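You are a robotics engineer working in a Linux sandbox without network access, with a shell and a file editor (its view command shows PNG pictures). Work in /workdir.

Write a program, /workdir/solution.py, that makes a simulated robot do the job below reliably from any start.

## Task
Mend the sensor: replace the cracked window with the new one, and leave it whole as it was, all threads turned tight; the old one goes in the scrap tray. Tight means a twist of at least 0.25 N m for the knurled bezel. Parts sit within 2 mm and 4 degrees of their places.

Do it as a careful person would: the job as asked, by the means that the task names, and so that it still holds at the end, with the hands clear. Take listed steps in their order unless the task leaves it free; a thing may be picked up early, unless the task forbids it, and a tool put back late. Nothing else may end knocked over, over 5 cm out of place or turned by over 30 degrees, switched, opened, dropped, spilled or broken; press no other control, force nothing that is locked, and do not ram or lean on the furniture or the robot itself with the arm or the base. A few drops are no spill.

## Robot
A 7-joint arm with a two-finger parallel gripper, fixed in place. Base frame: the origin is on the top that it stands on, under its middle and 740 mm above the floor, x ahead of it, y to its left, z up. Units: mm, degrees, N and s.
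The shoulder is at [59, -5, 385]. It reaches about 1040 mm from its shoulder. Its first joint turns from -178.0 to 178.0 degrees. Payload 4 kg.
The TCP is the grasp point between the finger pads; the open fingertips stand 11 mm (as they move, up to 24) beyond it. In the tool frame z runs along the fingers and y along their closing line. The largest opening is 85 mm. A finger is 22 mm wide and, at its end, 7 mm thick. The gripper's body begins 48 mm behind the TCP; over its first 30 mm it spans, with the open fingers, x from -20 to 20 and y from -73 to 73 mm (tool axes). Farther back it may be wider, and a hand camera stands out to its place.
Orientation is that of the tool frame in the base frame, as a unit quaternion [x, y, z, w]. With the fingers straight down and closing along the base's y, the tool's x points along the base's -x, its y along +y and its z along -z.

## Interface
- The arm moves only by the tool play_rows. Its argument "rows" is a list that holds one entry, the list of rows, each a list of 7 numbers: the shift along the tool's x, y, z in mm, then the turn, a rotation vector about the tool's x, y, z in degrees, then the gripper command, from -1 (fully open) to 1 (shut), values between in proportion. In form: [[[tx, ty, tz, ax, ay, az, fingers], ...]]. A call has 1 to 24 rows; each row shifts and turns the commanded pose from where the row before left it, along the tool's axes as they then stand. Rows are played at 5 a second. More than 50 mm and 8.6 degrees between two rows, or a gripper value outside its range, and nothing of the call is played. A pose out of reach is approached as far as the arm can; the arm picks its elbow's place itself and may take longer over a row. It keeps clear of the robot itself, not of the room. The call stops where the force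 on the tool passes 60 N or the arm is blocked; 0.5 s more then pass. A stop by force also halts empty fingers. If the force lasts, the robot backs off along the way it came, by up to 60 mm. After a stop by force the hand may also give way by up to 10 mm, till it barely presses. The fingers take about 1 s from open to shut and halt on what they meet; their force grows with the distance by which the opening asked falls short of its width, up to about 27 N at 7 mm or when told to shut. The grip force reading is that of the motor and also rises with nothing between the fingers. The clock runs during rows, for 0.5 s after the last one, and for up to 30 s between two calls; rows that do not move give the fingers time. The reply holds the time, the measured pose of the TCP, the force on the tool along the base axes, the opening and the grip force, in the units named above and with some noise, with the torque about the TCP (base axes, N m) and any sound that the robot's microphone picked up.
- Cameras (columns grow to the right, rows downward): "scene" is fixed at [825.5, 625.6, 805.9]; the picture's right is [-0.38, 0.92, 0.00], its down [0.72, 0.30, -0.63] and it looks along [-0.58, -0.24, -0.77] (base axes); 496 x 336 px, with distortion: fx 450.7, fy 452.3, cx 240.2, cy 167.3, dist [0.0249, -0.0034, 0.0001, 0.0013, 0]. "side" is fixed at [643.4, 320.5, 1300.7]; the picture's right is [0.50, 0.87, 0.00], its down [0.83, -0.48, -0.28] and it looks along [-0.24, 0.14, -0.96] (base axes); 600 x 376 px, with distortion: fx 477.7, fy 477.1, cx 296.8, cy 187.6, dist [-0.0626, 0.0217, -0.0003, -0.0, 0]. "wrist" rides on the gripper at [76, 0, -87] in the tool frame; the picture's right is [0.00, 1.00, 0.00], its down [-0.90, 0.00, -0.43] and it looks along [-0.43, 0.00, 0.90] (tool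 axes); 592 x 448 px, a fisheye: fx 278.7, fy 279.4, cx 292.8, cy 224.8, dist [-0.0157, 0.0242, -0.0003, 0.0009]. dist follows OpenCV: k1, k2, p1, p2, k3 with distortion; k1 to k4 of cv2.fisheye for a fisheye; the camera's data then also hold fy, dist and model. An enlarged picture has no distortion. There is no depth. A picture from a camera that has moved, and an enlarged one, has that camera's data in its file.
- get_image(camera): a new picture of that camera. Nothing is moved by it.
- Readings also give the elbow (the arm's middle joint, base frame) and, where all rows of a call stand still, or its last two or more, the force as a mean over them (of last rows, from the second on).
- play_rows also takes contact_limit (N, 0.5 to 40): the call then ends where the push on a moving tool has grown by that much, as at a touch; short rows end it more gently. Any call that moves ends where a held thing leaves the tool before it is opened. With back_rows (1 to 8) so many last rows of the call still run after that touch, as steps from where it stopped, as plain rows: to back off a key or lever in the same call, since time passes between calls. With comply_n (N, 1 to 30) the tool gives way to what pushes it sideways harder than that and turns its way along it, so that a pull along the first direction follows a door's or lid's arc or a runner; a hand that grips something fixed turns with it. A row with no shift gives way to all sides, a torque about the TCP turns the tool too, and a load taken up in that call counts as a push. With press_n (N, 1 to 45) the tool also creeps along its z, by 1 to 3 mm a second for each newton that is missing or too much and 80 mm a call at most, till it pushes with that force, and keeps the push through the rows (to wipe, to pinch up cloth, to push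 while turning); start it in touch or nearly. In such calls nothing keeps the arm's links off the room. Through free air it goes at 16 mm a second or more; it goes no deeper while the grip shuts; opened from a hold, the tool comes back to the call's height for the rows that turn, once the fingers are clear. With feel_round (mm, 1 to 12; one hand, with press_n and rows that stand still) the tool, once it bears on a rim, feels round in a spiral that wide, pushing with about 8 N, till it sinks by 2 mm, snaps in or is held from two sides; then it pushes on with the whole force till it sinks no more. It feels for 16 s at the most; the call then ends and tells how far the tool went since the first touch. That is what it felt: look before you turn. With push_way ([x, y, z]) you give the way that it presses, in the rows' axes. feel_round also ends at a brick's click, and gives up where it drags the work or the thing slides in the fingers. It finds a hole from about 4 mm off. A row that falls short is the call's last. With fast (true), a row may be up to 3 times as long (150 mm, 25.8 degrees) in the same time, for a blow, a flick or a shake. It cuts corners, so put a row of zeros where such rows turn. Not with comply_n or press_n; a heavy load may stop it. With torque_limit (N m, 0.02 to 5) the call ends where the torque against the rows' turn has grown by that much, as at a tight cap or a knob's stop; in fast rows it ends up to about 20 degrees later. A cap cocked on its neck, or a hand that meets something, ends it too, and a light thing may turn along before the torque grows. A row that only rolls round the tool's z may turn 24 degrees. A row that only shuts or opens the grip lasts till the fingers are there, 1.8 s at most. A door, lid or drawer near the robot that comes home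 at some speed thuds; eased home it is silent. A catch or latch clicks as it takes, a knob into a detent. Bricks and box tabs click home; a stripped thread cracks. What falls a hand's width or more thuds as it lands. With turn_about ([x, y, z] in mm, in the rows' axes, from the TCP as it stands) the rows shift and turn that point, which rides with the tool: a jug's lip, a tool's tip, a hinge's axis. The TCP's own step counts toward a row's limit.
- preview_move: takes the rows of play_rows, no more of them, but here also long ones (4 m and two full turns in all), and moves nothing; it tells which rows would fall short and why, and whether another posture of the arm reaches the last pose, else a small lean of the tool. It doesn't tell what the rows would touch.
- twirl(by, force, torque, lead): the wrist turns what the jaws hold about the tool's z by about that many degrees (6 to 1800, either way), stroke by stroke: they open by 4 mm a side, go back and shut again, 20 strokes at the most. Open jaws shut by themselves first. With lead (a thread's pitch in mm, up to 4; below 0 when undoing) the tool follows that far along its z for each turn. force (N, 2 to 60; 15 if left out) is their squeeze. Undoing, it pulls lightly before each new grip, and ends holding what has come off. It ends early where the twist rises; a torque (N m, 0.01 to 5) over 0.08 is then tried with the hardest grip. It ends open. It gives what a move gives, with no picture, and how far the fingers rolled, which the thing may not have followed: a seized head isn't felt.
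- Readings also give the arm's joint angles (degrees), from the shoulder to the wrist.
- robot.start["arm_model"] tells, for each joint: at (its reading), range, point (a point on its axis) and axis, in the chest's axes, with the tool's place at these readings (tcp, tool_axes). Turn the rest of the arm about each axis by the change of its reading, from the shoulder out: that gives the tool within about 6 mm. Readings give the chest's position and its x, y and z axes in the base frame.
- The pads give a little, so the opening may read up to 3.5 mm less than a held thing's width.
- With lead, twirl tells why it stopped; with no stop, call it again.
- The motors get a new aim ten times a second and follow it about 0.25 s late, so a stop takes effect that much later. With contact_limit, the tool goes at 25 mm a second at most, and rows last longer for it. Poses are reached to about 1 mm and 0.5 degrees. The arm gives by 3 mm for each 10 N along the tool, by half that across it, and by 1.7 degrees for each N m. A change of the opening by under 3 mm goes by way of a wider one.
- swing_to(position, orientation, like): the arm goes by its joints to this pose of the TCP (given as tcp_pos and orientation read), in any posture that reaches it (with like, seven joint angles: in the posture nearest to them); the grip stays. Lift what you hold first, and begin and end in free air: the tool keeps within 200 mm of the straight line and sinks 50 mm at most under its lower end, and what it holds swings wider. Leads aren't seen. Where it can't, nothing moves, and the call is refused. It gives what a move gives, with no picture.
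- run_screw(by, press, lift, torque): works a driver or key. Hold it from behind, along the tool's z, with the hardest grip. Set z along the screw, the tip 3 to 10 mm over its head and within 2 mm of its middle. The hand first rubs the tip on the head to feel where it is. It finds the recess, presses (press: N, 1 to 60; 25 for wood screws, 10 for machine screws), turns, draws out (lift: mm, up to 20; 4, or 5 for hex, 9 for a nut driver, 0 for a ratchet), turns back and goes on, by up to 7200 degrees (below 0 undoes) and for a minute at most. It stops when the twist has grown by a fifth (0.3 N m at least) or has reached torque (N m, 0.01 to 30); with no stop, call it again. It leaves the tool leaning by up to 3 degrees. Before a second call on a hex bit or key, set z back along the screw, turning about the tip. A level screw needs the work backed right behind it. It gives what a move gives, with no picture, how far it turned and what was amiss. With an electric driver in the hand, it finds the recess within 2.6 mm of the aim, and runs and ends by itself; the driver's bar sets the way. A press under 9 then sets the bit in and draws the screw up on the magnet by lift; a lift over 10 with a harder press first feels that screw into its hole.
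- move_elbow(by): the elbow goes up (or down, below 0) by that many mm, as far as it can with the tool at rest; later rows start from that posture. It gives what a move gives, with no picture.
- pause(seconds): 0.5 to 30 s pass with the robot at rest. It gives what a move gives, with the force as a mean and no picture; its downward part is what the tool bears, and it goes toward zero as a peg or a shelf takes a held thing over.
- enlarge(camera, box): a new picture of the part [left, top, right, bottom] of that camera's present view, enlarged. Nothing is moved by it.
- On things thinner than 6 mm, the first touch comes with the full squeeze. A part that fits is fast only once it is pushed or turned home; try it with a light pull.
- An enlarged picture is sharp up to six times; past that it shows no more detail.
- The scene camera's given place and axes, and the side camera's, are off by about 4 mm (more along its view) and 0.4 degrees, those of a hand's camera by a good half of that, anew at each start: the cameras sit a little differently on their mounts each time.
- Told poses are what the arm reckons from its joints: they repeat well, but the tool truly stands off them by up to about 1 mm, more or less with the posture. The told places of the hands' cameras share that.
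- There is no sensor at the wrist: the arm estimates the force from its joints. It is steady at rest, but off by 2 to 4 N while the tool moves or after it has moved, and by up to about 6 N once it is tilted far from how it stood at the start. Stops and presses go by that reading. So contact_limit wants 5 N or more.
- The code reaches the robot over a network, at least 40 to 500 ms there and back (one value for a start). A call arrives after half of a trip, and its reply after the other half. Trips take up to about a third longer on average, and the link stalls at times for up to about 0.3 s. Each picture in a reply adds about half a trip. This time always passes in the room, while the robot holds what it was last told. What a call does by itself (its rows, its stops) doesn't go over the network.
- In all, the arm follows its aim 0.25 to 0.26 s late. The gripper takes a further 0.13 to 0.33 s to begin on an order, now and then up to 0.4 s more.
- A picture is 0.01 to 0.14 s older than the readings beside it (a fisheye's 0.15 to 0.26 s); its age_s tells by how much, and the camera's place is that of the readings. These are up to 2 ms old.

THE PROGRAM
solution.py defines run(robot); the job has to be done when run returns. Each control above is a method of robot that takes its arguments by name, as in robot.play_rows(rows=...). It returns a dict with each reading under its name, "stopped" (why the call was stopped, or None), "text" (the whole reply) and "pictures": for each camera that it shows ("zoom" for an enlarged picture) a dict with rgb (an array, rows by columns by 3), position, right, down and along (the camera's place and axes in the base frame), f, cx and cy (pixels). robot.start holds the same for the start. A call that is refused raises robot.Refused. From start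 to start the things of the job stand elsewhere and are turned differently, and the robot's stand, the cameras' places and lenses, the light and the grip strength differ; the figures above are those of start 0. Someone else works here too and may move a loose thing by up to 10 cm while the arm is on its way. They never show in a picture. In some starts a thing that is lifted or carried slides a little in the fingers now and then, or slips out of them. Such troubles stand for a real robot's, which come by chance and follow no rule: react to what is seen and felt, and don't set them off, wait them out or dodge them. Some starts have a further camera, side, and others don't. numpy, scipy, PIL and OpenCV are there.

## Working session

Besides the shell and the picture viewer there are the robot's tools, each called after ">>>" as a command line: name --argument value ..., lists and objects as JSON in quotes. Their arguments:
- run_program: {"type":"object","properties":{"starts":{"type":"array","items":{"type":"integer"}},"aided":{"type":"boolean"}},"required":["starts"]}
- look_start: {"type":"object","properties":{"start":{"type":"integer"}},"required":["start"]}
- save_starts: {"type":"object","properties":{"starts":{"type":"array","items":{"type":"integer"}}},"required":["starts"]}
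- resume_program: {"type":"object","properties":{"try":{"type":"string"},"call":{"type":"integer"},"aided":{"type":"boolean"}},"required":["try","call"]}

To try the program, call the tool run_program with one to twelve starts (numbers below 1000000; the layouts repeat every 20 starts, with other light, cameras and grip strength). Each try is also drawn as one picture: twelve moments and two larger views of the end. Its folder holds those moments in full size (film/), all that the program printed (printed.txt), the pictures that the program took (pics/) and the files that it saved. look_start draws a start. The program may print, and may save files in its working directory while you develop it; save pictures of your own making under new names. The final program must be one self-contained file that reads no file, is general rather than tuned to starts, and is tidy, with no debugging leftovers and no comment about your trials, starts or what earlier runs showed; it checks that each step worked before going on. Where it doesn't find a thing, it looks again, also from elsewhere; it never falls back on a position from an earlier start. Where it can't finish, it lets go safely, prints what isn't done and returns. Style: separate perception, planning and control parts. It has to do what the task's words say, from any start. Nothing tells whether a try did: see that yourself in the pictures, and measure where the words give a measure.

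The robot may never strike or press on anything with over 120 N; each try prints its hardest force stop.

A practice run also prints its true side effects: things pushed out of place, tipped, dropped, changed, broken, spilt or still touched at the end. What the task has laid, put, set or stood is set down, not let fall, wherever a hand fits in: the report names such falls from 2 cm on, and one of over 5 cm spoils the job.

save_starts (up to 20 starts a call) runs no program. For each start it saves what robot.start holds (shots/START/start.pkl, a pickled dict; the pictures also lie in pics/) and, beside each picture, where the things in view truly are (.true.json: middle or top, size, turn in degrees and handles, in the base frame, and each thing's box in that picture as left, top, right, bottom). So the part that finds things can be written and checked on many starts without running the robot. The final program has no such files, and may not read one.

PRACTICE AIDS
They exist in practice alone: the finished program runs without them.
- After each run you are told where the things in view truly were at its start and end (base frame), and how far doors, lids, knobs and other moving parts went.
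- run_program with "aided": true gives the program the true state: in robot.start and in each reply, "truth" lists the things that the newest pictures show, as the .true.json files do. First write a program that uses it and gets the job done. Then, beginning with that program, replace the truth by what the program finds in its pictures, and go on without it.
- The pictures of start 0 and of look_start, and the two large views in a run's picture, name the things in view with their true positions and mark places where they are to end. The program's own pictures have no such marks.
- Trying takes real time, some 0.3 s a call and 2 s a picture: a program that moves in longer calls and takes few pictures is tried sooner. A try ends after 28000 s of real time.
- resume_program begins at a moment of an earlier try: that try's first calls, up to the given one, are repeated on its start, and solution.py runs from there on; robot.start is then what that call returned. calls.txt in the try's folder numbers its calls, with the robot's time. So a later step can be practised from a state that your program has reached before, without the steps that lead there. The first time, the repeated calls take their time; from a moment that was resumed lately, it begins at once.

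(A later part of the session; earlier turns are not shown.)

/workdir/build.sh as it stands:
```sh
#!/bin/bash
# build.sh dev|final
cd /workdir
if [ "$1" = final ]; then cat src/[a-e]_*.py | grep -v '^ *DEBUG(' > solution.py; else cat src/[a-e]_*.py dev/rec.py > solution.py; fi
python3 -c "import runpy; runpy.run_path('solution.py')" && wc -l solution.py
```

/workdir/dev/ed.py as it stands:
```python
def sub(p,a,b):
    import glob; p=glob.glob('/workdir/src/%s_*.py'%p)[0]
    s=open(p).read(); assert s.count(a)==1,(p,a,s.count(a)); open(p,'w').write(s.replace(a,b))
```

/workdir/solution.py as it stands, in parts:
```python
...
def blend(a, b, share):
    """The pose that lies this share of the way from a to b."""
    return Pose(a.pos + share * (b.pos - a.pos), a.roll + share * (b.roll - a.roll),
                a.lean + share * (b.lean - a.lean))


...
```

```bash
cd /workdir && cat src/a_head.py src/c_planning.py
```

```text
"""Replace the cracked window of a laser sensor.

The bezel is unscrewed and parked, the seal ring is parked, the cracked window
goes into the scrap tray, and then the new window, the seal ring and the bezel
go back on and the bezel is turned tight. Units: mm, degrees, N, N m.
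"""
from dataclasses import dataclass, replace
from functools import cached_property

import cv2
import numpy as np
from scipy import ndimage
from scipy.optimize import least_squares
from scipy.spatial.transform import Rotation

# ---------------------------------------------------------------------------
# Dimensions and shared types
# ---------------------------------------------------------------------------

UP = np.array([0.0, 0.0, 1.0])

SHOULDER = np.array([60.0, 0.0, 385.0])
UPPER_ARM, FOREARM, HAND_LENGTH = 420.8, 314.4, 309.5
FULL_OPENING = 85.3
FINGER_HALF_WIDTH = 11.0

UNSEEN, TABLE, PALE, DARK, BLUE, RED, ORANGE = range(7)

TIGHT, TWIST_NOISE = 0.25, 0.04
THREAD_PITCH, THREAD_TURNS = 1.5, 3.0
THREAD_LENGTH = THREAD_PITCH * THREAD_TURNS
SENSOR_TIERS = ((32.0, 98.0), (64.0, 68.0), (110.0, 36.0))  # radius and greatest height within it
TRAY_LENGTH, TRAY_WIDTH, TRAY_HEIGHT, TRAY_FLOOR = 140.0, 110.0, 28.0, 4.0


@dataclass(frozen=True)
class Part:
    """A round part. Its edges are circles, each a height over its middle and a radius."""
    name: str
    colours: tuple
    width: float
    height: float
    rim: tuple      # the upper outer edge; the lower one mirrors it
    bores: tuple    # the inner edges
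    seat: float     # height of its middle when it is in place on the sensor
    grip: float     # how far over its foot the fingertips take it
    reversible: bool = False
    sunk: bool = False  # only its upper face shows


WINDOW = Part("new window", (PALE, RED), 34.0, 16.0, (7.8, 16.75),
              ((8.0, 13.45), (0.0, 0.0), (-8.0, 13.45)), 80.0, 7.5, reversible=True)
OLD_WINDOW = replace(WINDOW, name="cracked window")
SEAL = Part("seal ring", (BLUE,), 42.0, 12.0, (5.7, 21.0),
            ((6.0, 12.9), (0.8, 12.7), (-6.0, 18.5)), 88.0, 1.5)
BEZEL = Part("bezel", (DARK,), 54.0, 29.0, (14.2, 26.9),
             ((14.5, 16.4), (13.2, 15.6), (-14.5, 23.4)), 83.5, 4.0)
HEAD = replace(BEZEL, name="sensor", bores=((14.5, 16.4), (11.4, 15.2), (10.5, 12.9), (5.3, 12.7)))


@dataclass(frozen=True, eq=False)
class Place:
    """Where a part is: its middle, and its axis from foot to top."""
    centre: np.ndarray
    axis: np.ndarray

    @property
    def tilt(self):
        return np.degrees(np.arccos(np.clip(self.axis[2], -1, 1)))


def lowest(part, place):
    """Height of the lowest point of a part."""
    tilt = np.radians(place.tilt)
    return place.centre[2] - (part.height * abs(np.cos(tilt)) + part.width * np.sin(tilt)) / 2


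class Mishap(Exception):
    """A step went wrong in a way that looking and trying again may cure."""


class GiveUp(Exception):
    """The job cannot be finished."""


def point(xy, z):
    return np.array([xy[0], xy[1], z], float)


def unit(vector):
    return vector / np.maximum(np.linalg.norm(vector, axis=-1, keepdims=True), 1e-9)


def wrap(angle):
    return (angle + 180.0) % 360.0 - 180.0


def bearing(vector):
    return np.degrees(np.arctan2(vector[1], vector[0]))


def heading(angle):
    return np.array([np.cos(np.radians(angle)), np.sin(np.radians(angle)), 0.0])


def circle(radius, height, count):
    angles = np.linspace(0, 2 * np.pi, count, endpoint=False)
    return np.column_stack([radius * np.cos(angles), radius * np.sin(angles), np.full(count, height)])


def flat_distance(a, b):
    return np.linalg.norm(np.asarray(a)[..., :2] - np.asarray(b)[..., :2], axis=-1)


def azimuth(xy):
    """Direction in which the arm reaches out to a place."""
    return bearing(np.asarray(xy[:2]) - SHOULDER[:2])


def fingertip(opening):
    """How far the fingertips stand beyond the TCP at this opening."""
    return 0.935 * np.sqrt(57.15 ** 2 - (opening / 2 - 4.9) ** 2) - 29.2


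@dataclass(frozen=True, eq=False)
class Pose:
    """A tool pose, told relative to the vertical plane of the arm.

    With roll and lean at zero the fingers point down and the hand camera is
    on the side away from the base. Roll is counter-clockwise seen from above;
    lean points the fingers away from the base.
    """
    pos: np.ndarray
    roll: float = 0.0
    lean: float = 0.0

    @property
    def rot(self):
        turn = Rotation.from_euler("ZYZ", [azimuth(self.pos), -self.lean, self.roll], degrees=True)
        return turn * Rotation.from_euler("x", 180, degrees=True)

    def shifted(self, shift):
        return replace(self, pos=self.pos + shift)

    def at_height(self, z):
        return replace(self, pos=point(self.pos, z))


def blend(a, b, share):
    """The pose that lies this share of the way from a to b."""
    return Pose(a.pos + share * (b.pos - a.pos), a.roll + share * (b.roll - a.roll),
                a.lean + share * (b.lean - a.lean))


# ---------------------------------------------------------------------------
# Planning: reach, grasps, free places and routes
# ---------------------------------------------------------------------------

HOVER = 50.0
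FINGER_ROOM = 18.0
TRAVEL_HEIGHTS = (140.0, 200.0, 260.0, 320.0)
LOOKOUT_HEIGHT = 340.0
LEAN_IN, LEAN_OUT = -30.0, 60.0


def posture(pose):
    """Joint angles that reach a pose with the elbow up, or None if it is out of reach."""
    wrist = pose.pos - pose.rot.apply(HAND_LENGTH * UP) - SHOULDER
    span = np.linalg.norm(wrist)
    if not 252 < span < 708:
        return None
    elbow = np.degrees(np.arccos((span ** 2 - UPPER_ARM ** 2 - FOREARM ** 2) / (2 * UPPER_ARM * FOREARM)))
    shoulder = np.degrees(np.arccos(wrist[2] / span)
                          - np.arccos((UPPER_ARM ** 2 + span ** 2 - FOREARM ** 2) / (2 * UPPER_ARM * span)))
    bend = 180 - shoulder - elbow - pose.lean
    joints = [azimuth(pose.pos), shoulder, 0, elbow, 0, bend, pose.roll]
    return [float(joint) for joint in joints] if abs(bend) < 112 else None


def within_reach(pose):
    """The pose, with the least change of lean that lets the arm reach it."""
    for change in sorted(range(-60, 61, 3), key=abs):
        leaned = replace(pose, lean=pose.lean + change)
        if posture(leaned):
            return leaned
    raise Mishap("a place is out of reach")


def roll_apart(start, goal):
    """Poses between two others that keep the roll apart from a large change of lean, lest the wrist flip."""
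    if abs(start.lean - goal.lean) < 20:
        return []
    upright, leaned = sorted((start, goal), key=lambda pose: abs(pose.lean))
    return [replace(upright, roll=leaned.roll)]


def can_work_at(pose):
    return bool(posture(pose) and posture(pose.shifted(HOVER * UP)))


def hand_points(opening):
    """Points on the underside of the hand, in the tool's axes."""
    half, tip = opening / 2, fingertip(opening)
    finger = [(half, tip), (half + 7, tip), (half + 20, tip - 25), (min(half + 32, 73), -38), (68, -62)]
    return np.vstack([[(x, side * y, z) for y, z in finger for side in (1, -1) for x in (-11, 0, 11)],
                      [(x, y, -68) for x in (55, 80, 105) for y in (-25, 0, 25)],
                      circle(20, -48, 4), *(circle(46, z, 8) for z in (-100, -170, -240, -310))])


def grasp_pose(part, place, roll=0.0, lean=0.0):
    """The tool pose in which the fingers take a part across its width."""
    foot = lowest(part, place)
    level = min((0.0, TRAY_FLOOR, part.seat - part.height / 2), key=lambda z: abs(z - foot))
    rise = level - foot if abs(level - foot) < 2.0 or foot < 0 else 0.0
    depth = part.height / 2 - part.grip
    if lean or 8 < place.tilt < 172:
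        depth = max(depth, 5.0)
    along = Pose(place.centre, roll, lean).rot.apply(UP)
    tips = place.centre + rise * UP + depth * along
    tips[2] = max(tips[2], foot + rise + 1.5 + FINGER_HALF_WIDTH * abs(np.sin(np.radians(lean))))
    return Pose(tips - fingertip(part.width) * along, roll, lean)


def pose_for(held, centre, lean):
    """The tool pose that brings the middle of the held part to a point."""
    return Pose(centre - Pose(centre, 0.0, lean).rot.apply(held.centre), 0.0, lean)


def landing_pose(part, held, spot, lean):
    """The tool pose in which the held part, or else a fingertip, comes down on a spot."""
    pose = pose_for(held, spot, lean)
    corners = [(x, 0, fingertip(part.width)) for x in (FINGER_HALF_WIDTH, -FINGER_HALF_WIDTH)]
    tips = pose.pos + pose.rot.apply(corners)
    low = min(lowest(part, Place(spot, pose.rot.apply(held.axis))), *tips[:, 2])
    return pose.shifted((spot[2] - low) * UP)


def least_lean(part, held, spot):
    """The least lean with which the held part can be carried over a spot and set down on it."""
    for lean in sorted(range(-30, 49, 3), key=abs):
        pose = landing_pose(part, held, spot, lean)
        if posture(pose.shifted(-12 * UP)) and posture(pose.at_height(TRAVEL_HEIGHTS[0])):
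            return lean
    raise GiveUp(f"the place for the {part.name} is out of reach")


def upright_lean(held):
    """The lean of the tool at which the held part is upright."""
    return np.degrees(np.arctan2(held.axis[0], -held.axis[2]))


def resting_lean(held):
    """The lean at which the held part can be set down, upright if that can be reached."""
    lean = upright_lean(held)
    if not LEAN_IN - 12 < lean < LEAN_OUT + 12:
        lean = (lean - LEAN_IN) % 90 + LEAN_IN
    return 0.0 if abs(lean) < 3 else float(np.clip(lean, LEAN_IN, LEAN_OUT))


class Workspace:
    """A map of how high things stand on the table, and the plans that depend on it."""

    MARGINS = ((0, 20.0), (8, 4.0), (24, 1.0))  # distance kept and the cost of each point within it

    def __init__(self, tops, sensor, tray):
        self.sensor = sensor
        distance = flat_distance(MAP, sensor)
        self.tops = np.minimum(tops, np.select([distance < radius for radius, _ in SENSOR_TIERS],
                                               [top for _, top in SENSOR_TIERS], np.inf))
        if tray:
            self.tops[tray.margin(MAP) > -12] = TRAY_HEIGHT
            self.tops[tray.margin(MAP) > 12] = TRAY_FLOOR
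        self.layers = self._widened(self.tops)

    def _widened(self, tops):
        sizes = [(2 * int(margin / MAP_STEP) + 1,) * 2 for margin, _ in self.MARGINS]
        return [cv2.dilate(tops, cv2.getStructuringElement(cv2.MORPH_ELLIPSE, size)) for size in sizes]

    def _without(self, part, place):
        own = flat_distance(MAP, place.centre) < part.width / 2 + 6
        return self._widened(np.where(own & (self.tops < 150), 0.0, self.tops))

    def mark(self, part, centre):
        covered = flat_distance(MAP, centre) < part.width / 2
        self.tops[covered] = np.maximum(self.tops[covered], part.height)
        self.layers = self._widened(self.tops)

    def crowding(self, pose, opening, layers=None):
        """How near the hand comes to things in a pose; zero if it is well clear."""
        points = pose.pos + pose.rot.apply(hand_points(opening))
        cells = ((points[:, :2] - MAP_CORNER) / MAP_STEP)[:, ::-1]
        return sum(cost * (sample(tops, cells, order=0) > np.maximum(points[:, 2], 0)).sum()
                   for tops, (_, cost) in zip(layers or self.layers, self.MARGINS))

    def is_open(self, part, pose, layers):
        """Whether the hand can take or leave a part in this pose."""
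        return can_work_at(pose) and not self.crowding(pose, part.width + FINGER_ROOM, layers)

    def grasp(self, part, place):
        """The reachable grasp of a part that keeps the hand clearest of other things."""
        if 20 < place.tilt < 160:
            across = bearing(place.axis) - azimuth(place.centre)
            turns = [(wrap(across + flip), lean) for flip in (0, 180) for lean in range(-10, 21, 5)]
        else:
            turns = [(roll, 0) for roll in range(-150, 151, 15)] + [(0, lean) for lean in range(-30, 61, 5)]
        layers = self._without(part, place)
        poses = [grasp_pose(part, place, roll, lean) for roll, lean in turns if abs(roll) < 170]
        poses = [pose for pose in poses if can_work_at(pose)
                 and self.crowding(pose.at_height(TRAVEL_HEIGHTS[0]), FULL_OPENING, layers) < 100]
        if not poses:
            raise Mishap(f"the hand cannot get at the {part.name}")
        return min(poses, key=lambda pose: self.crowding(pose, part.width + FINGER_ROOM, layers)
                   + 0.02 * abs(pose.roll) + (12 + 0.1 * abs(pose.lean)) * bool(pose.lean))

    def quarter_turn(self, part, place):
        """A grasp, and a lean to set down with, that tip a part toward upright where it lies; or None."""
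        outward = heading(azimuth(place.centre))
        facing = place.axis @ outward
        if lowest(part, place) > 3 or (place.tilt < 172 and abs(facing) < 0.985):
            return None
        way = -1 if facing < -0.5 else 1
        taken = replace(place, centre=place.centre + 3 * way * outward)
        poses = [grasp_pose(part, taken, 0.0, lean) for lean in (LEAN_IN, LEAN_OUT)[::way]]
        layers = self._without(part, place)[:1]
        if all(self.is_open(part, pose, layers) for pose in poses):
            return poses[0], poses[1].lean
        return None

    def free_spot(self, part, leans):
        """A clear spot, at best between the sensor and the base, where the hand can work with these leans."""
        room = ndimage.distance_transform_edt(self.tops == 0)[::2, ::2] * MAP_STEP
        spots, room = MAP[::2, ::2][room > 50], room[room > 50]
        best = self.sensor - 170 * heading(azimuth(self.sensor))
        spots = spots[np.argsort(flat_distance(spots, best) - 1.5 * np.minimum(room, 80))]
        for layers in (self.layers, self.layers[:-1]):
            for spot in spots:
                outward = heading(azimuth(spot))
                poses = (grasp_pose(part, Place(spot + shift * outward, UP), 0.0, lean)
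                         for lean in leans for shift in (-10, 10))
                if all(self.is_open(part, pose, layers) for pose in poses):
                    return spot
        raise Mishap(f"there is no free spot for the {part.name}")

    def route(self, start, goal):
        """Poses that lead from the start to the goal, as low as things on the way allow."""
        if flat_distance(start.pos, goal.pos) < 12 and abs(start.roll - goal.roll) < 20:
            if abs(start.lean - goal.lean) < 10 or abs(start.pos[2] - goal.pos[2]) < HOVER:
                return [goal]
        allowed = max(self.crowding(end, FULL_OPENING) for end in (start, goal))
        for height in TRAVEL_HEIGHTS:
            up, over = (within_reach(end.at_height(max(height, end.pos[2]))) for end in (start, goal))
            corners = [up, *roll_apart(up, over), over]
            way = [blend(a, b, share) for a, b in zip(corners, corners[1:]) for share in np.linspace(0, 1, 25)]
            if all(self.crowding(pose, FULL_OPENING) <= min(allowed, 19) for pose in way):
                break
        return [*corners, goal]
```

```bash
cd /workdir && cat src/d_control.py
```

```text
# ---------------------------------------------------------------------------
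# Control: the arm and the gripper
# ---------------------------------------------------------------------------

class Arm:
    """Moves the tool to absolute poses and keeps the newest readings."""

    ROWS_PER_CALL = 24
    TOUCH_FORCE = 7.0

    def __init__(self, robot):
        self.robot = robot
        self.reading = robot.start
        self.fingers = -1.0
        self.held_width = None
        self._aim_at_measured()

    @property
    def pos(self):
        return np.array(self.reading["tcp_pos"], float)

    @property
    def rot(self):
        return Rotation.from_quat(self.reading["orientation"])

    @property
    def opening(self):
        return self.reading["grip_width"]

    @property
    def wrist_flipped(self):
        """Whether the wrist has turned over, which leaves it little room to roll."""
        twist, bend = self.reading["joint angles"][4:6]
        return abs(twist) > 90 and abs(bend) > 15

    def _aim_at_measured(self):
        local = Rotation.from_euler("z", -azimuth(self.pos), degrees=True) * self.rot
        along = local.apply(UP)
        lean = np.degrees(np.arctan2(along[0], -along[2]))
        roll = bearing((Rotation.from_euler("y", lean, degrees=True) * local).apply([1, 0, 0]))
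        wrist = self.reading["joint angles"][6]
        self.aim = Pose(self.pos, wrist + wrap(roll - wrist), lean)
        self.sent_pos, self.sent_rot = self.pos, self.rot

    def _row_to(self, pose):
        """The row that leads from the sum of all earlier rows to a pose."""
        back = self.sent_rot.inv()
        shift = back.apply(pose.pos - self.sent_pos).round(1)
        turn = (back * pose.rot).as_rotvec(degrees=True).round(1)
        if abs(turn[2]) > 8.0:
            turn[:2] = 0.0
        self.sent_pos = self.sent_pos + self.sent_rot.apply(shift)
        self.sent_rot = self.sent_rot * Rotation.from_rotvec(turn, degrees=True)
        self.aim = pose
        return [*shift.tolist(), *turn.tolist(), self.fingers]

    def _play(self, poses, **limits):
        """Play one row for each pose; give the reason if the arm stopped on the way."""
        for first in range(0, len(poses), self.ROWS_PER_CALL):
            start = self.aim
            rows = [self._row_to(pose) for pose in poses[first:first + self.ROWS_PER_CALL]]
            self.reading = self.robot.play_rows(rows=[rows], **limits)
            stopped = self.reading["stopped"]
            fell_short = "out of reach" in self.reading["text"]
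            if stopped and "row's line" in stopped:
                way = self.aim.pos - start.pos
                self.aim = blend(start, self.aim, (self.pos - start.pos) @ way / max(way @ way, 1e-9))
                self.sent_pos = self.aim.pos
            elif stopped or fell_short:
                self._aim_at_measured()
            if self.held_width and self.opening < self.held_width - 6:
                self.held_width = None
                raise Mishap("a part slipped out of the fingers")
            if fell_short:
                raise Mishap("a pose was out of reach")
            if stopped:
                return stopped
        return None

    @staticmethod
    def _line(start, goal, step, turn, eased=False):
        """Poses from the start to the goal, at most so many mm and degrees apart."""
        angle = (abs(goal.roll - start.roll) + abs(goal.lean - start.lean)
                 + 1.4 * abs(wrap(azimuth(goal.pos) - azimuth(start.pos))))
        rows = max(np.linalg.norm(goal.pos - start.pos) / step, angle / turn) * (1.5 if eased else 1)
        shares = np.linspace(0, 1, max(int(np.ceil(rows)), 1) + 1)[1:]
        if eased:
            shares = shares ** 2 * (3 - 2 * shares)
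        return [blend(start, goal, share) for share in shares]

    def move(self, *goals):
        """Go through free air, straight from one pose to the next, and come to rest."""
        step = 25.0 if self.held_width else 40.0
        poses = [pose for start, goal in zip((self.aim, *goals), goals)
                 for pose in self._line(start, goal, step, 7.5, eased=True)]
        stopped = self._play(poses + [goals[-1]])
        if stopped:
            raise Mishap(f"the arm was {stopped}")

    def feel(self, height, step=3.0, force=TOUCH_FORCE):
        """Go slowly up or down to a height; tell whether something was met on the way."""
        stopped = self._play(self._line(self.aim, self.aim.at_height(height), step, 4.0), contact_limit=force)
        held_back = not stopped and abs(self.pos[2] - height) > 2.5
        if held_back:
            self._play([self.aim.at_height(self.pos[2])])
        return bool(stopped or held_back)

    def roll_to(self, roll, pitch=0.0, turn=20.0, **limits):
        """Turn about the tool's axis, following a thread of this pitch; tell whether a limit ended it."""
        goal = replace(self.aim.shifted((roll - self.aim.roll) / 360 * pitch * UP), roll=roll)
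        return bool(self._play([self.aim, *self._line(self.aim, goal, 5.0, turn), goal], **limits))

    def rest(self, rows):
        self._play([self.aim] * rows)

    def settle(self, tolerance=0.35):
        """Take out what the tool is off its aim at the end of a move."""
        for _ in range(4):
            miss = self.pos - self.aim.pos
            if np.linalg.norm(miss * [1, 1, 0.5]) < tolerance:
                break
            self.sent_pos = self.sent_pos + 0.7 * miss
            self.rest(1)

    def swing(self, goal, joints):
        """Go to a pose by the joints, into the posture nearest to the given one."""
        try:
            self.reading = self.robot.swing_to(position=goal.pos.tolist(), like=joints,
                                               orientation=goal.rot.as_quat().tolist())
            self._aim_at_measured()
        except self.robot.Refused:
            pass
        self.move(goal)

    def raise_elbow(self):
        """Bring the elbow back up if rolling the wrist has swung it aside."""
        if abs(self.reading["joint angles"][2]) > 20:
            self.reading = self.robot.move_elbow(by=300.0)

    def twists(self, count):
        """So many readings, at rest and from now on, of the torque about the upright."""
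        readings = [self.reading] + [self.robot.pause(seconds=0.5) for _ in range(count - 1)]
        return np.array([reading["torque"][2] for reading in readings])

    def open(self, width=FULL_OPENING):
        self.held_width = None
        self.fingers = float(np.clip(1 - 2 * width / FULL_OPENING, -1, 1))
        self.rest(2)

    def shut_on(self, width):
        """Shut the fingers with full force on something of this width."""
        self.fingers = 1.0
        self.rest(3)
        if not -4.0 < self.opening - width < 2.5:
            self.open(width + FINGER_ROOM)
            raise Mishap("the fingers did not get hold of the part")
        self.held_width = width
```

```bash
cd /workdir && cat src/e_job.py
```

```text
# ---------------------------------------------------------------------------
# The job: finding things
# ---------------------------------------------------------------------------

class Scout:
    """Moves the hand camera about and keeps track of where things are."""

    def __init__(self, arm, eyes):
        self.arm, self.eyes = arm, eyes
        self.sensor = self.tray = self.space = None
        self.places = {}

    def travel(self, goal):
        """Go to a pose, and arrive with the arm in its usual posture."""
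        self._right_wrist()
        self._go(goal)
        if self._right_wrist():
            self._go(goal)
        self.arm.raise_elbow()

    def _go(self, goal):
        self.arm.move(*(self.space.route(self.arm.aim, goal) if self.space else [goal]))

    def _right_wrist(self):
        """Turn a flipped wrist back, high up and with the hand empty; tell whether that was done."""
        if self.arm.held_width or not self.arm.wrist_flipped:
            return False
        lookout = Pose(point(self.sensor, LOOKOUT_HEIGHT + 40))
        self._go(replace(lookout, roll=self.arm.aim.roll))
        self.arm.swing(lookout, posture(lookout))
        return True

    def seat_of(self, part):
        return Place(point(self.sensor, part.seat), UP)

    def find_sensor(self):
        """Find the sensor in the pictures at hand, or else from other lookouts, and go over it."""
        self.arm.move(self.arm.aim.at_height(LOOKOUT_HEIGHT + 40))
        for direction in (None, 20, 80, -40, -100):
            if direction is not None:
                lookout = Pose(point(SHOULDER + 450 * heading(direction), LOOKOUT_HEIGHT))
                self.arm.swing(lookout, posture(lookout))
            for camera in ["wrist", *self.eyes.fixed_cameras]:
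                head = self._pick_out(HEAD, camera, self.eyes.wide(camera), 2)
                if head:
                    self.sensor = head.centre
                    lookout = Pose(point(self.sensor, LOOKOUT_HEIGHT))
                    self.arm.swing(lookout, posture(lookout))
                    return
        raise GiveUp("the sensor was not found")

    def measure_sensor(self):
        """Learn how the hand camera sits by looking at the sensor from three sides, then find its axis."""
        self.arm.open()
        self.sensor = self._sight_sensor(80, 120)[1]
        sightings = [self._sight_sensor(32, roll) for roll in (120, 0, -120)]
        self.sensor, disagreement = self.eyes.calibrate(sightings)
        DEBUG("CAL", self.sensor, self.eyes.mount_error, disagreement)
        if disagreement > 2.0:
            raise Mishap("the views of the sensor disagree")
        self.sensor = self._sight_sensor(32, 0)[1]
        self.places.update({part: self.seat_of(part) for part in (BEZEL, SEAL, OLD_WINDOW)})

    def _sight_sensor(self, height, roll):
        """Look at the closed sensor from so high over it; give the tool's turn and the bezel's middle."""
        self.travel(Pose(point(self.sensor, HEAD.seat + height), roll))
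        head = self.eyes.measure(HEAD, self.seat_of(HEAD))
        if head is None:
            raise Mishap("the bezel was not recognised from close by")
        return self.arm.rot, head.centre

    def survey(self, wanted=None, tries=1, over=None):
        """Look over the table from high up: map it, find the tray and look for a wanted part."""
        self.travel(within_reach(Pose(point(self.sensor if over is None else over, LOOKOUT_HEIGHT), -90.0)))
        self.arm.open()
        views, trays = [], []
        for roll, cameras in ((-90, ["wrist"]), (0, ["wrist"]), (90, ["wrist", *self.eyes.fixed_cameras])):
            self.arm.roll_to(roll)
            for camera in cameras:
                views.append(self.eyes.wide(camera))
                trays.append(find_tray(views[-1]))
                if wanted and wanted not in self.places:
                    self._note(wanted, self._pick_out(wanted, camera, views[-1], tries))
        self.tray = next(filter(None, trays), None)
        self.space = Workspace(height_limits(views), self.sensor, self.tray)

    def lookouts(self):
        """Places to look from: over the sensor first, then round it."""
        direction = azimuth(self.sensor)
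        return [self.sensor] + [SHOULDER + reach * heading(direction + side)
                                for reach, side in ((620, 0), (450, -35), (450, 35), (300, 0))]

    def _note(self, part, place):
        if place:
            self.places[part] = place
        else:
            self.places.pop(part, None)

    def _is_twin(self, part, centre):
        """Whether the other window is known to be at this point."""
        twin = self.places.get({WINDOW: OLD_WINDOW, OLD_WINDOW: WINDOW}.get(part))
        return twin is not None and np.linalg.norm(twin.centre - centre) < 25

    def _pick_out(self, part, camera, view, tries):
        """Enlarge the likeliest places in a wide view until one shows the part."""
        likely = [centre for _, centre in sorted(likely_places(part, view), key=lambda entry: -entry[0])
                  if not self._is_twin(part, centre)]
        for centre in likely[:tries]:
            place, close = self.eyes.sight(part, Place(centre - part.height / 2 * UP, UP), camera)
            if place and self._is_real(part, place, close):
                return place
        return None

    def _is_real(self, part, place, view):
        """Tell the part from a printed picture of it, and one window from the other."""
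        if part is HEAD:
            seal = view.colours_at(place.centre + circle(14, 10.5, 24)) == BLUE
            return place.tilt < 6 and abs(place.centre[2] - part.seat) < 25 and seal.mean() > 0.25
        at_sensor = flat_distance(place.centre, self.sensor) < 80
        if not (at_sensor or bare_share(part, place, view) or lies_square(part, place, view)):
            return False
        if lowest(part, place) < -25 or self._is_twin(part, place.centre):
            return False
        return not part.reversible or place.tilt > 15 or part in windows_like(place, view)

    def search(self, part):
        """Find a part whose place is not known."""
        self.survey(part)
        for roll in (90, 0, -90):
            if part not in self.places:
                self.travel(Pose(point(self.sensor, TRAVEL_HEIGHTS[1]), roll))
                place, view = self.eyes.sight(part, self.seat_of(part))
                on_sensor = place and self._is_real(part, place, view)
                self._note(part, place if on_sensor else self._pick_out(part, "wrist", self.eyes.wide(), 2))
        for over in self.lookouts():
            if part not in self.places:
                self.survey(part, 3, over)
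        if part not in self.places:
            raise GiveUp(f"the {part.name} was not found")

    def inspect(self, part):
        """Bring the open hand over a part and measure its place from there."""
        for _ in range(6):
            if part not in self.places:
                self.search(part)
            near = self.places.pop(part)
            place = self._look_closely(part, near)
            self._note(part, place)
            if place and np.linalg.norm(place.centre - near.centre) < 12:
                return place
        raise Mishap(f"the {part.name} was not recognised from close by")

    def _look_closely(self, part, near):
        """The place of a part that should be near a point, or None; where light glares, try other sides."""
        hover = self.space.grasp(part, near).shifted(HOVER * UP)
        sides = [replace(hover, roll=roll) for roll in (0, 75, 150, -75, -150) if abs(roll - hover.roll) > 40]
        found = None
        for pose in [hover] + [side for side in sides if not self.space.crowding(side, FULL_OPENING)]:
            self.travel(pose)
            if self.arm.opening < part.width + FINGER_ROOM - 3:
                self.arm.open(part.width + FINGER_ROOM)
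            place, view = self.eyes.sight(part, near)
            if place and self._is_real(part, place, view):
                found = place
                if lies_square(part, place, view):
                    break
            if view is None or not glares(part, near, view):
                break
        return found

    def see_tray(self):
        """Look where the tray is now."""
        for over in [None, *self.lookouts()]:
            if over is not None:
                self.travel(within_reach(Pose(point(over, TRAVEL_HEIGHTS[-1]))))
            for camera in ["wrist", *self.eyes.fixed_cameras]:
                self.tray = find_tray(self.eyes.wide(camera))
                if self.tray:
                    return self.tray
        raise GiveUp("the scrap tray was not found")

    def is_seated(self, part, rise=0.0, slack=2.0):
        """Look whether a part sits square on the sensor, so much above its final place."""
        seat = Place(point(self.sensor, part.seat + rise), UP)
        for roll in (0, 75, -75, 150):
            self.travel(grasp_pose(part, seat, roll).shifted(35 * UP))
            place = self.eyes.measure(part, seat)
            DEBUG("SEATED", part.name, place and place.centre - seat.centre, place and place.tilt)
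            if (place and place.tilt < 4 and flat_distance(place.centre, seat.centre) < 2.5
                    and abs(place.centre[2] - seat.centre[2]) < slack):
                return True
        return False


# ---------------------------------------------------------------------------
# The job: handling the parts
# ---------------------------------------------------------------------------

class Fitter:
    """Carries out the steps of the repair, and mends what goes wrong in them."""

    STROKE = 142.0
    MOST_MISHAPS = 14

    def __init__(self, robot):
        self.arm = Arm(robot)
        self.eyes = Eyes(robot, self.arm)
        self.scout = Scout(self.arm, self.eyes)
        self.part = self.held = None
        self.mishaps = 0

    def persist(self, step, *args):
        """Repeat a step until it works."""
        while True:
            try:
                return step(*args)
            except Mishap as mishap:
                self.recover(mishap)

    def recover(self, mishap):
        """Empty the hand, back off and map the table anew."""
        self.mishaps += 1
        if self.mishaps > self.MOST_MISHAPS:
            raise GiveUp(str(mishap))
        print(f"Trying again, as {mishap}.")
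        self.persist(self.let_go)
        if self.scout.space:
            self.persist(self.scout.survey, self.part)

    def let_go(self):
        """Set down what the hand carries, or else open it, and lift it clear."""
        if self.held and self.arm.held_width:
            self.arm.move(self.arm.aim.shifted(25 * UP))
            self.park()
            return
        self.held = None
        if self.arm.held_width:
            self.arm.open(self.arm.held_width + FINGER_ROOM)
        if self.arm.pos[2] < TRAVEL_HEIGHTS[1]:
            self.arm.move(within_reach(self.arm.aim.shifted(HOVER * UP)))

    def grip(self, part, place, grasp):
        """Take hold of a part from above and lift it off."""
        self.scout.travel(grasp.shifted(HOVER * UP))
        self.arm.open(part.width + FINGER_ROOM)
        self.arm.settle(0.7)
        if self.arm.feel(grasp.pos[2], step=5.0):
            if self.arm.pos[2] - grasp.pos[2] > part.height - part.grip - 3:
                raise Mishap(f"the fingers met something beside the {part.name}")
            self.arm.move(self.arm.aim.shifted(1.5 * UP))
        self.arm.shut_on(part.width)
        back = self.arm.rot.inv()
        held = Place(back.apply(place.centre - self.arm.pos) * [1, 0, 1], back.apply(place.axis))
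        if not self.lift_off(part, held):
            raise Mishap(f"the {part.name} did not come up")

    def lift_off(self, part, held):
        """Pull lightly on the gripped part; tell whether it came."""
        self.part, start = part, self.arm.aim
        place = self.scout.places.pop(part)
        if self.arm.feel(start.pos[2] + 10, force=9.0):
            self.arm.move(start)
            self.scout.places[part] = place
            return False
        self.held = held
        return True

    def release(self):
        """Open the fingers on the part that has been set down, and note its place."""
        pos, rot = self.arm.pos, self.arm.rot
        self.scout.places[self.part] = Place(pos + rot.apply(self.held.centre), rot.apply(self.held.axis))
        self.held = None
        self.withdraw(self.part)

    def withdraw(self, part):
        self.arm.open(part.width + FINGER_ROOM)
        self.arm.move(self.arm.aim.shifted(35 * UP))

    def set_down(self, spot, lean):
        """Lower the held part onto a spot until it touches, and let go."""
        self.scout.travel(landing_pose(self.part, self.held, spot, lean).shifted(40 * UP))
        seen = self.eyes.in_hand(self.part, self.held)
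        self.held = seen or self.held
        landing = landing_pose(self.part, self.held, spot, lean).pos[2]
        self.scout.space.mark(self.part, spot)
        touched = self.arm.feel(landing + 6, step=5.0) or self.arm.feel(landing - 12, step=2.0)
        DEBUG("DOWN", self.part.name, self.held.centre, self.held.axis, touched, self.arm.pos[2] - landing)
        if not touched or self.arm.pos[2] > landing + (7 if seen else 20):
            raise Mishap(f"the {self.part.name} did not come down where it should")
        self.release()

    def park(self, for_tipping=False):
        """Set the held part on a free spot; if wanted, on one with room to tip it upright afterwards."""
        lean = resting_lean(self.held)
        upright = abs(lean - upright_lean(self.held)) < 20
        leans = (LEAN_OUT, LEAN_IN, 0.0) if for_tipping and not upright else (lean, 0.0)
        self.set_down(self.scout.space.free_spot(self.part, leans), lean)

    def pick_up(self, part, place):
        """Lift a part from wherever it is."""
        if part is BEZEL and place.tilt < 8 and flat_distance(place.centre, self.scout.sensor) < 3:
            self.unscrew(place.centre[2] - part.seat)
        else:
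            self.grip(part, place, self.scout.space.grasp(part, place))

    def take_off(self, part):
        """See to it that a part is off the sensor and lies on the table."""
        for _ in range(3):
            place = self.scout.inspect(part)
            if lowest(part, place) < 2.5:
                return
            self.pick_up(part, place)
            self.park()
        raise Mishap(f"the {part.name} did not stay on the table")

    def stand_up(self, part):
        """Get a part to stand upright on the table, within a plain grasp; give its place and that grasp."""
        for _ in range(6):
            place = self.scout.inspect(part)
            grasp = self.scout.space.grasp(part, place)
            if place.tilt < 8 and lowest(part, place) < 2.5 and not grasp.lean:
                return place, grasp
            turn = self.scout.space.quarter_turn(part, place)
            if turn:
                self.tip_over(part, place, *turn)
            else:
                self.pick_up(part, place)
                self.park(for_tipping=True)
        raise Mishap(f"the {part.name} would not stand upright")

    def tip_over(self, part, place, grasp, lean):
        """Lift a part with one lean of the hand and put it back with another."""
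        spot = point(place.centre, 0.0)
        self.grip(part, place, grasp)
        self.arm.move(grasp.shifted(30 * UP), landing_pose(part, self.held, spot, lean).shifted(40 * UP))
        self.set_down(spot, lean)

    def regrip_bezel(self, rise, roll):
        """Take a fresh hold of the bezel, which stands so high on its thread."""
        self.arm.open(BEZEL.width + FINGER_ROOM)
        grasp = grasp_pose(BEZEL, self.scout.seat_of(BEZEL), self.arm.aim.roll).shifted(rise * UP)
        self.arm.move(grasp.at_height(self.arm.aim.pos[2]))
        self.arm.roll_to(roll)
        if self.arm.feel(grasp.pos[2], step=5.0):
            raise Mishap("the fingers met something beside the bezel")
        self.arm.settle(0.6)
        self.arm.shut_on(BEZEL.width)

    def unscrew(self, rise):
        """Undo the bezel stroke by stroke until a light pull lifts it off."""
        held = Place((fingertip(BEZEL.width) + BEZEL.grip - BEZEL.height / 2) * UP, -UP)
        rise = 0.0 if rise < 1.0 else min(rise, THREAD_LENGTH)
        for _ in range(12):
            undone = rise == THREAD_LENGTH
            self.regrip_bezel(rise, -self.STROKE)
            if self.arm.roll_to(0.0 if undone else self.STROKE, THREAD_PITCH, turn=14.0):
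                raise Mishap("the bezel would not turn")
            if undone and self.lift_off(BEZEL, held):
                return
            rise = min(rise + 2 * self.STROKE / 360 * THREAD_PITCH, THREAD_LENGTH)
        raise GiveUp("the bezel does not come off")

    def scrap(self):
        """See to it that the cracked window lies in the tray."""
        for _ in range(3):
            place = self.scout.inspect(OLD_WINDOW)
            if lowest(OLD_WINDOW, place) < TRAY_FLOOR + 4 and self.scout.see_tray().margin(place.centre) > 10:
                return
            tray = self.scout.tray or self.scout.see_tray()
            self.grip(OLD_WINDOW, place, self.scout.space.grasp(OLD_WINDOW, place))
            for _ in range(4):
                spot = point(tray.centre, TRAY_FLOOR)
                lean = least_lean(OLD_WINDOW, self.held, spot)
                landing = landing_pose(OLD_WINDOW, self.held, spot, lean)
                self.scout.travel(landing.at_height(TRAVEL_HEIGHTS[0]))
                tray = self.scout.see_tray()
                if flat_distance(tray.centre, spot) < 6:
                    break
            self.set_down(spot, lean)
        raise Mishap("the cracked window did not stay in the tray")

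    def insert(self, part, rise):
        """Bring a part over the sensor and ease it down until it is so much above its final place."""
        self.grip(part, *self.stand_up(part))
        seat = point(self.scout.sensor, part.seat + rise)
        above = seat + (24.0 if part is BEZEL else 12.0) * UP
        self.scout.travel(pose_for(self.held, above + 12 * UP, 0.0))
        for nudge in [np.zeros(3), *circle(1.0, 0.0, 3), *-circle(1.5, 0.0, 3)]:
            self.held, lean = self.check_hold()
            start, home = pose_for(self.held, above + nudge, lean), pose_for(self.held, seat, lean).pos[2]
            self.arm.move(start)
            for height in (home + 7, home - 6):
                self.arm.settle()
                if self.arm.feel(height, step=1.5):
                    break
            DEBUG("INSERT", part.name, self.held.centre, self.held.axis, self.arm.pos[:2] - start.pos[:2], self.arm.pos[2] - home)
            if self.arm.pos[2] < home + 1.5:
                self.release()
                return
            self.arm.move(start)
        raise Mishap(f"the {part.name} did not go into its place")

    def check_hold(self):
        """Look how the part sits in the fingers; give that and the lean that sets it square."""
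        held = self.eyes.in_hand(self.part, self.held)
        if held is None:
            raise Mishap(f"the {self.part.name} was not recognised in the fingers")
        self.held, lean = held, upright_lean(held)
        grip = held.centre[2] + self.part.height / 2 - fingertip(self.part.width)
        tilted = abs(lean) > 12 or abs(held.axis[1]) > 0.07
        if tilted or abs(held.centre[0]) > 8 or grip < self.part.grip - 3.5:
            raise Mishap(f"the {self.part.name} has shifted in the fingers")
        return held, lean if abs(lean) > 2.5 else 0.0

    def assemble(self):
        """Stack the new window, the seal ring and the bezel, going back where a lower one is upset."""
        stack = [WINDOW, SEAL, BEZEL]
        done = 0
        while done < len(stack):
            try:
                self.put_on(stack[done])
                done += 1
            except Mishap as mishap:
                self.recover(mishap)
                self.persist(self.take_off, stack[done])
                while done and not self.persist(self.scout.is_seated, stack[done - 1]):
                    done -= 1
                    self.persist(self.take_off, stack[done])

    def put_on(self, part):
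        """Bring a part into its final place and look whether it sits there."""
        rise = THREAD_LENGTH if part is BEZEL else 0.0
        self.insert(part, rise)
        if not self.scout.is_seated(part, rise):
            raise Mishap(f"the {part.name} does not sit square")
        if part is BEZEL:
            self.run_down()
            if not self.scout.is_seated(HEAD, slack=1.2):
                raise Mishap("the bezel binds above its seat")

    def run_down(self):
        """Turn the bezel down its thread until the twist begins to rise."""
        rise = THREAD_LENGTH
        for _ in range(10):
            self.regrip_bezel(rise, self.STROKE)
            self.arm.move(self.arm.aim.shifted(-0.5 * UP))
            met = self.arm.roll_to(-self.STROKE, THREAD_PITCH, turn=14.0, torque_limit=1.2 * TIGHT)
            rise = max(rise - (self.STROKE - self.arm.aim.roll) / 360 * THREAD_PITCH, 0.0)
            DEBUG("RUN", met, self.arm.aim.roll, rise)
            if met and rise < 0.3:
                break
        self.withdraw(BEZEL)

    def tighten(self):
        """Turn the seated bezel on briskly until the pads slip on it, then measure the twist it bears."""
        self.scout.travel(grasp_pose(BEZEL, self.scout.seat_of(BEZEL)).shifted(35 * UP))
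        for _ in range(3):
            for _ in range(3):
                self.regrip_bezel(0.0, self.STROKE / 2)
                self.arm.roll_to(-self.STROKE / 2, turn=16.0, torque_limit=6 * TIGHT)
            twist = self.twist_borne()
            DEBUG("TWIST", twist)
            if twist > TIGHT + TWIST_NOISE:
                self.withdraw(BEZEL)
                print(f"The bezel bears a twist of {twist:.2f} N m.")
                return
        raise GiveUp(f"the bezel was only shown to bear {twist:.2f} N m")

    def twist_borne(self):
        """Strain the gripped bezel over one ridge of its knurl, let go, and give the twist that it took."""
        readings = []
        for _ in range(8):
            self.arm.roll_to(self.arm.aim.roll - 3.0)
            readings.extend(self.arm.twists(3))
        self.arm.open(BEZEL.width + FINGER_ROOM)
        return np.percentile(np.abs(readings - self.arm.twists(5).mean()), 90)

    def stand_clear(self):
        self.arm.open()
        self.scout.travel(within_reach(self.arm.aim.at_height(max(TRAVEL_HEIGHTS[1], self.arm.aim.pos[2]))))

    def steps(self):
        return [("find the sensor", self.scout.find_sensor),
                ("find the new window", self.scout.search, WINDOW),
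                ("measure the sensor", self.scout.measure_sensor),
                ("take off the bezel", self.take_off, BEZEL),
                ("take off the seal ring", self.take_off, SEAL),
                ("put the cracked window in the tray", self.scrap),
                ("put on the new window, the seal ring and the bezel", self.assemble),
                ("turn the bezel tight", self.tighten),
                ("check that the cracked window is still in the tray", self.scrap),
                ("lift the hand clear", self.stand_clear)]


def run(robot):
    fitter = Fitter(robot)
    steps = fitter.steps()
    try:
        while steps:
            fitter.persist(*steps[0][1:])
            DEBUG("DONE", steps[0][0])
            steps.pop(0)
        print("The window is replaced, the bezel is tight and the old window lies in the tray.")
    except (GiveUp, robot.Refused) as reason:
        print(f"Stopped, as {reason}. Not done: {'; '.join(step[0] for step in steps)}.")
        try:
            fitter.let_go()
        except (Mishap, robot.Refused) as trouble:
            print(f"The hand could not be cleared, as {trouble}.")
```

```bash
cd /workdir/dev && python3 -c "
from ed import sub
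sub('c', '''            way = [blend(a, b, share) for a, b in zip(corners, corners[1:]) for share in np.linspace(0, 1, 25)]
''', '''            way = [blend(*leg, share) for leg in zip(corners, corners[1:]) for share in np.linspace(0, 1, 25)]
''')" && cd .. && ./build.sh final && awk 'length>110' solution.py && python3 -m pyflakes solution.py; cp solution.py dev/final_v2.py; grep -n "DEBUG" solution.py
```

```text
1486 solution.py
python3.13: No module named pyflakes
```

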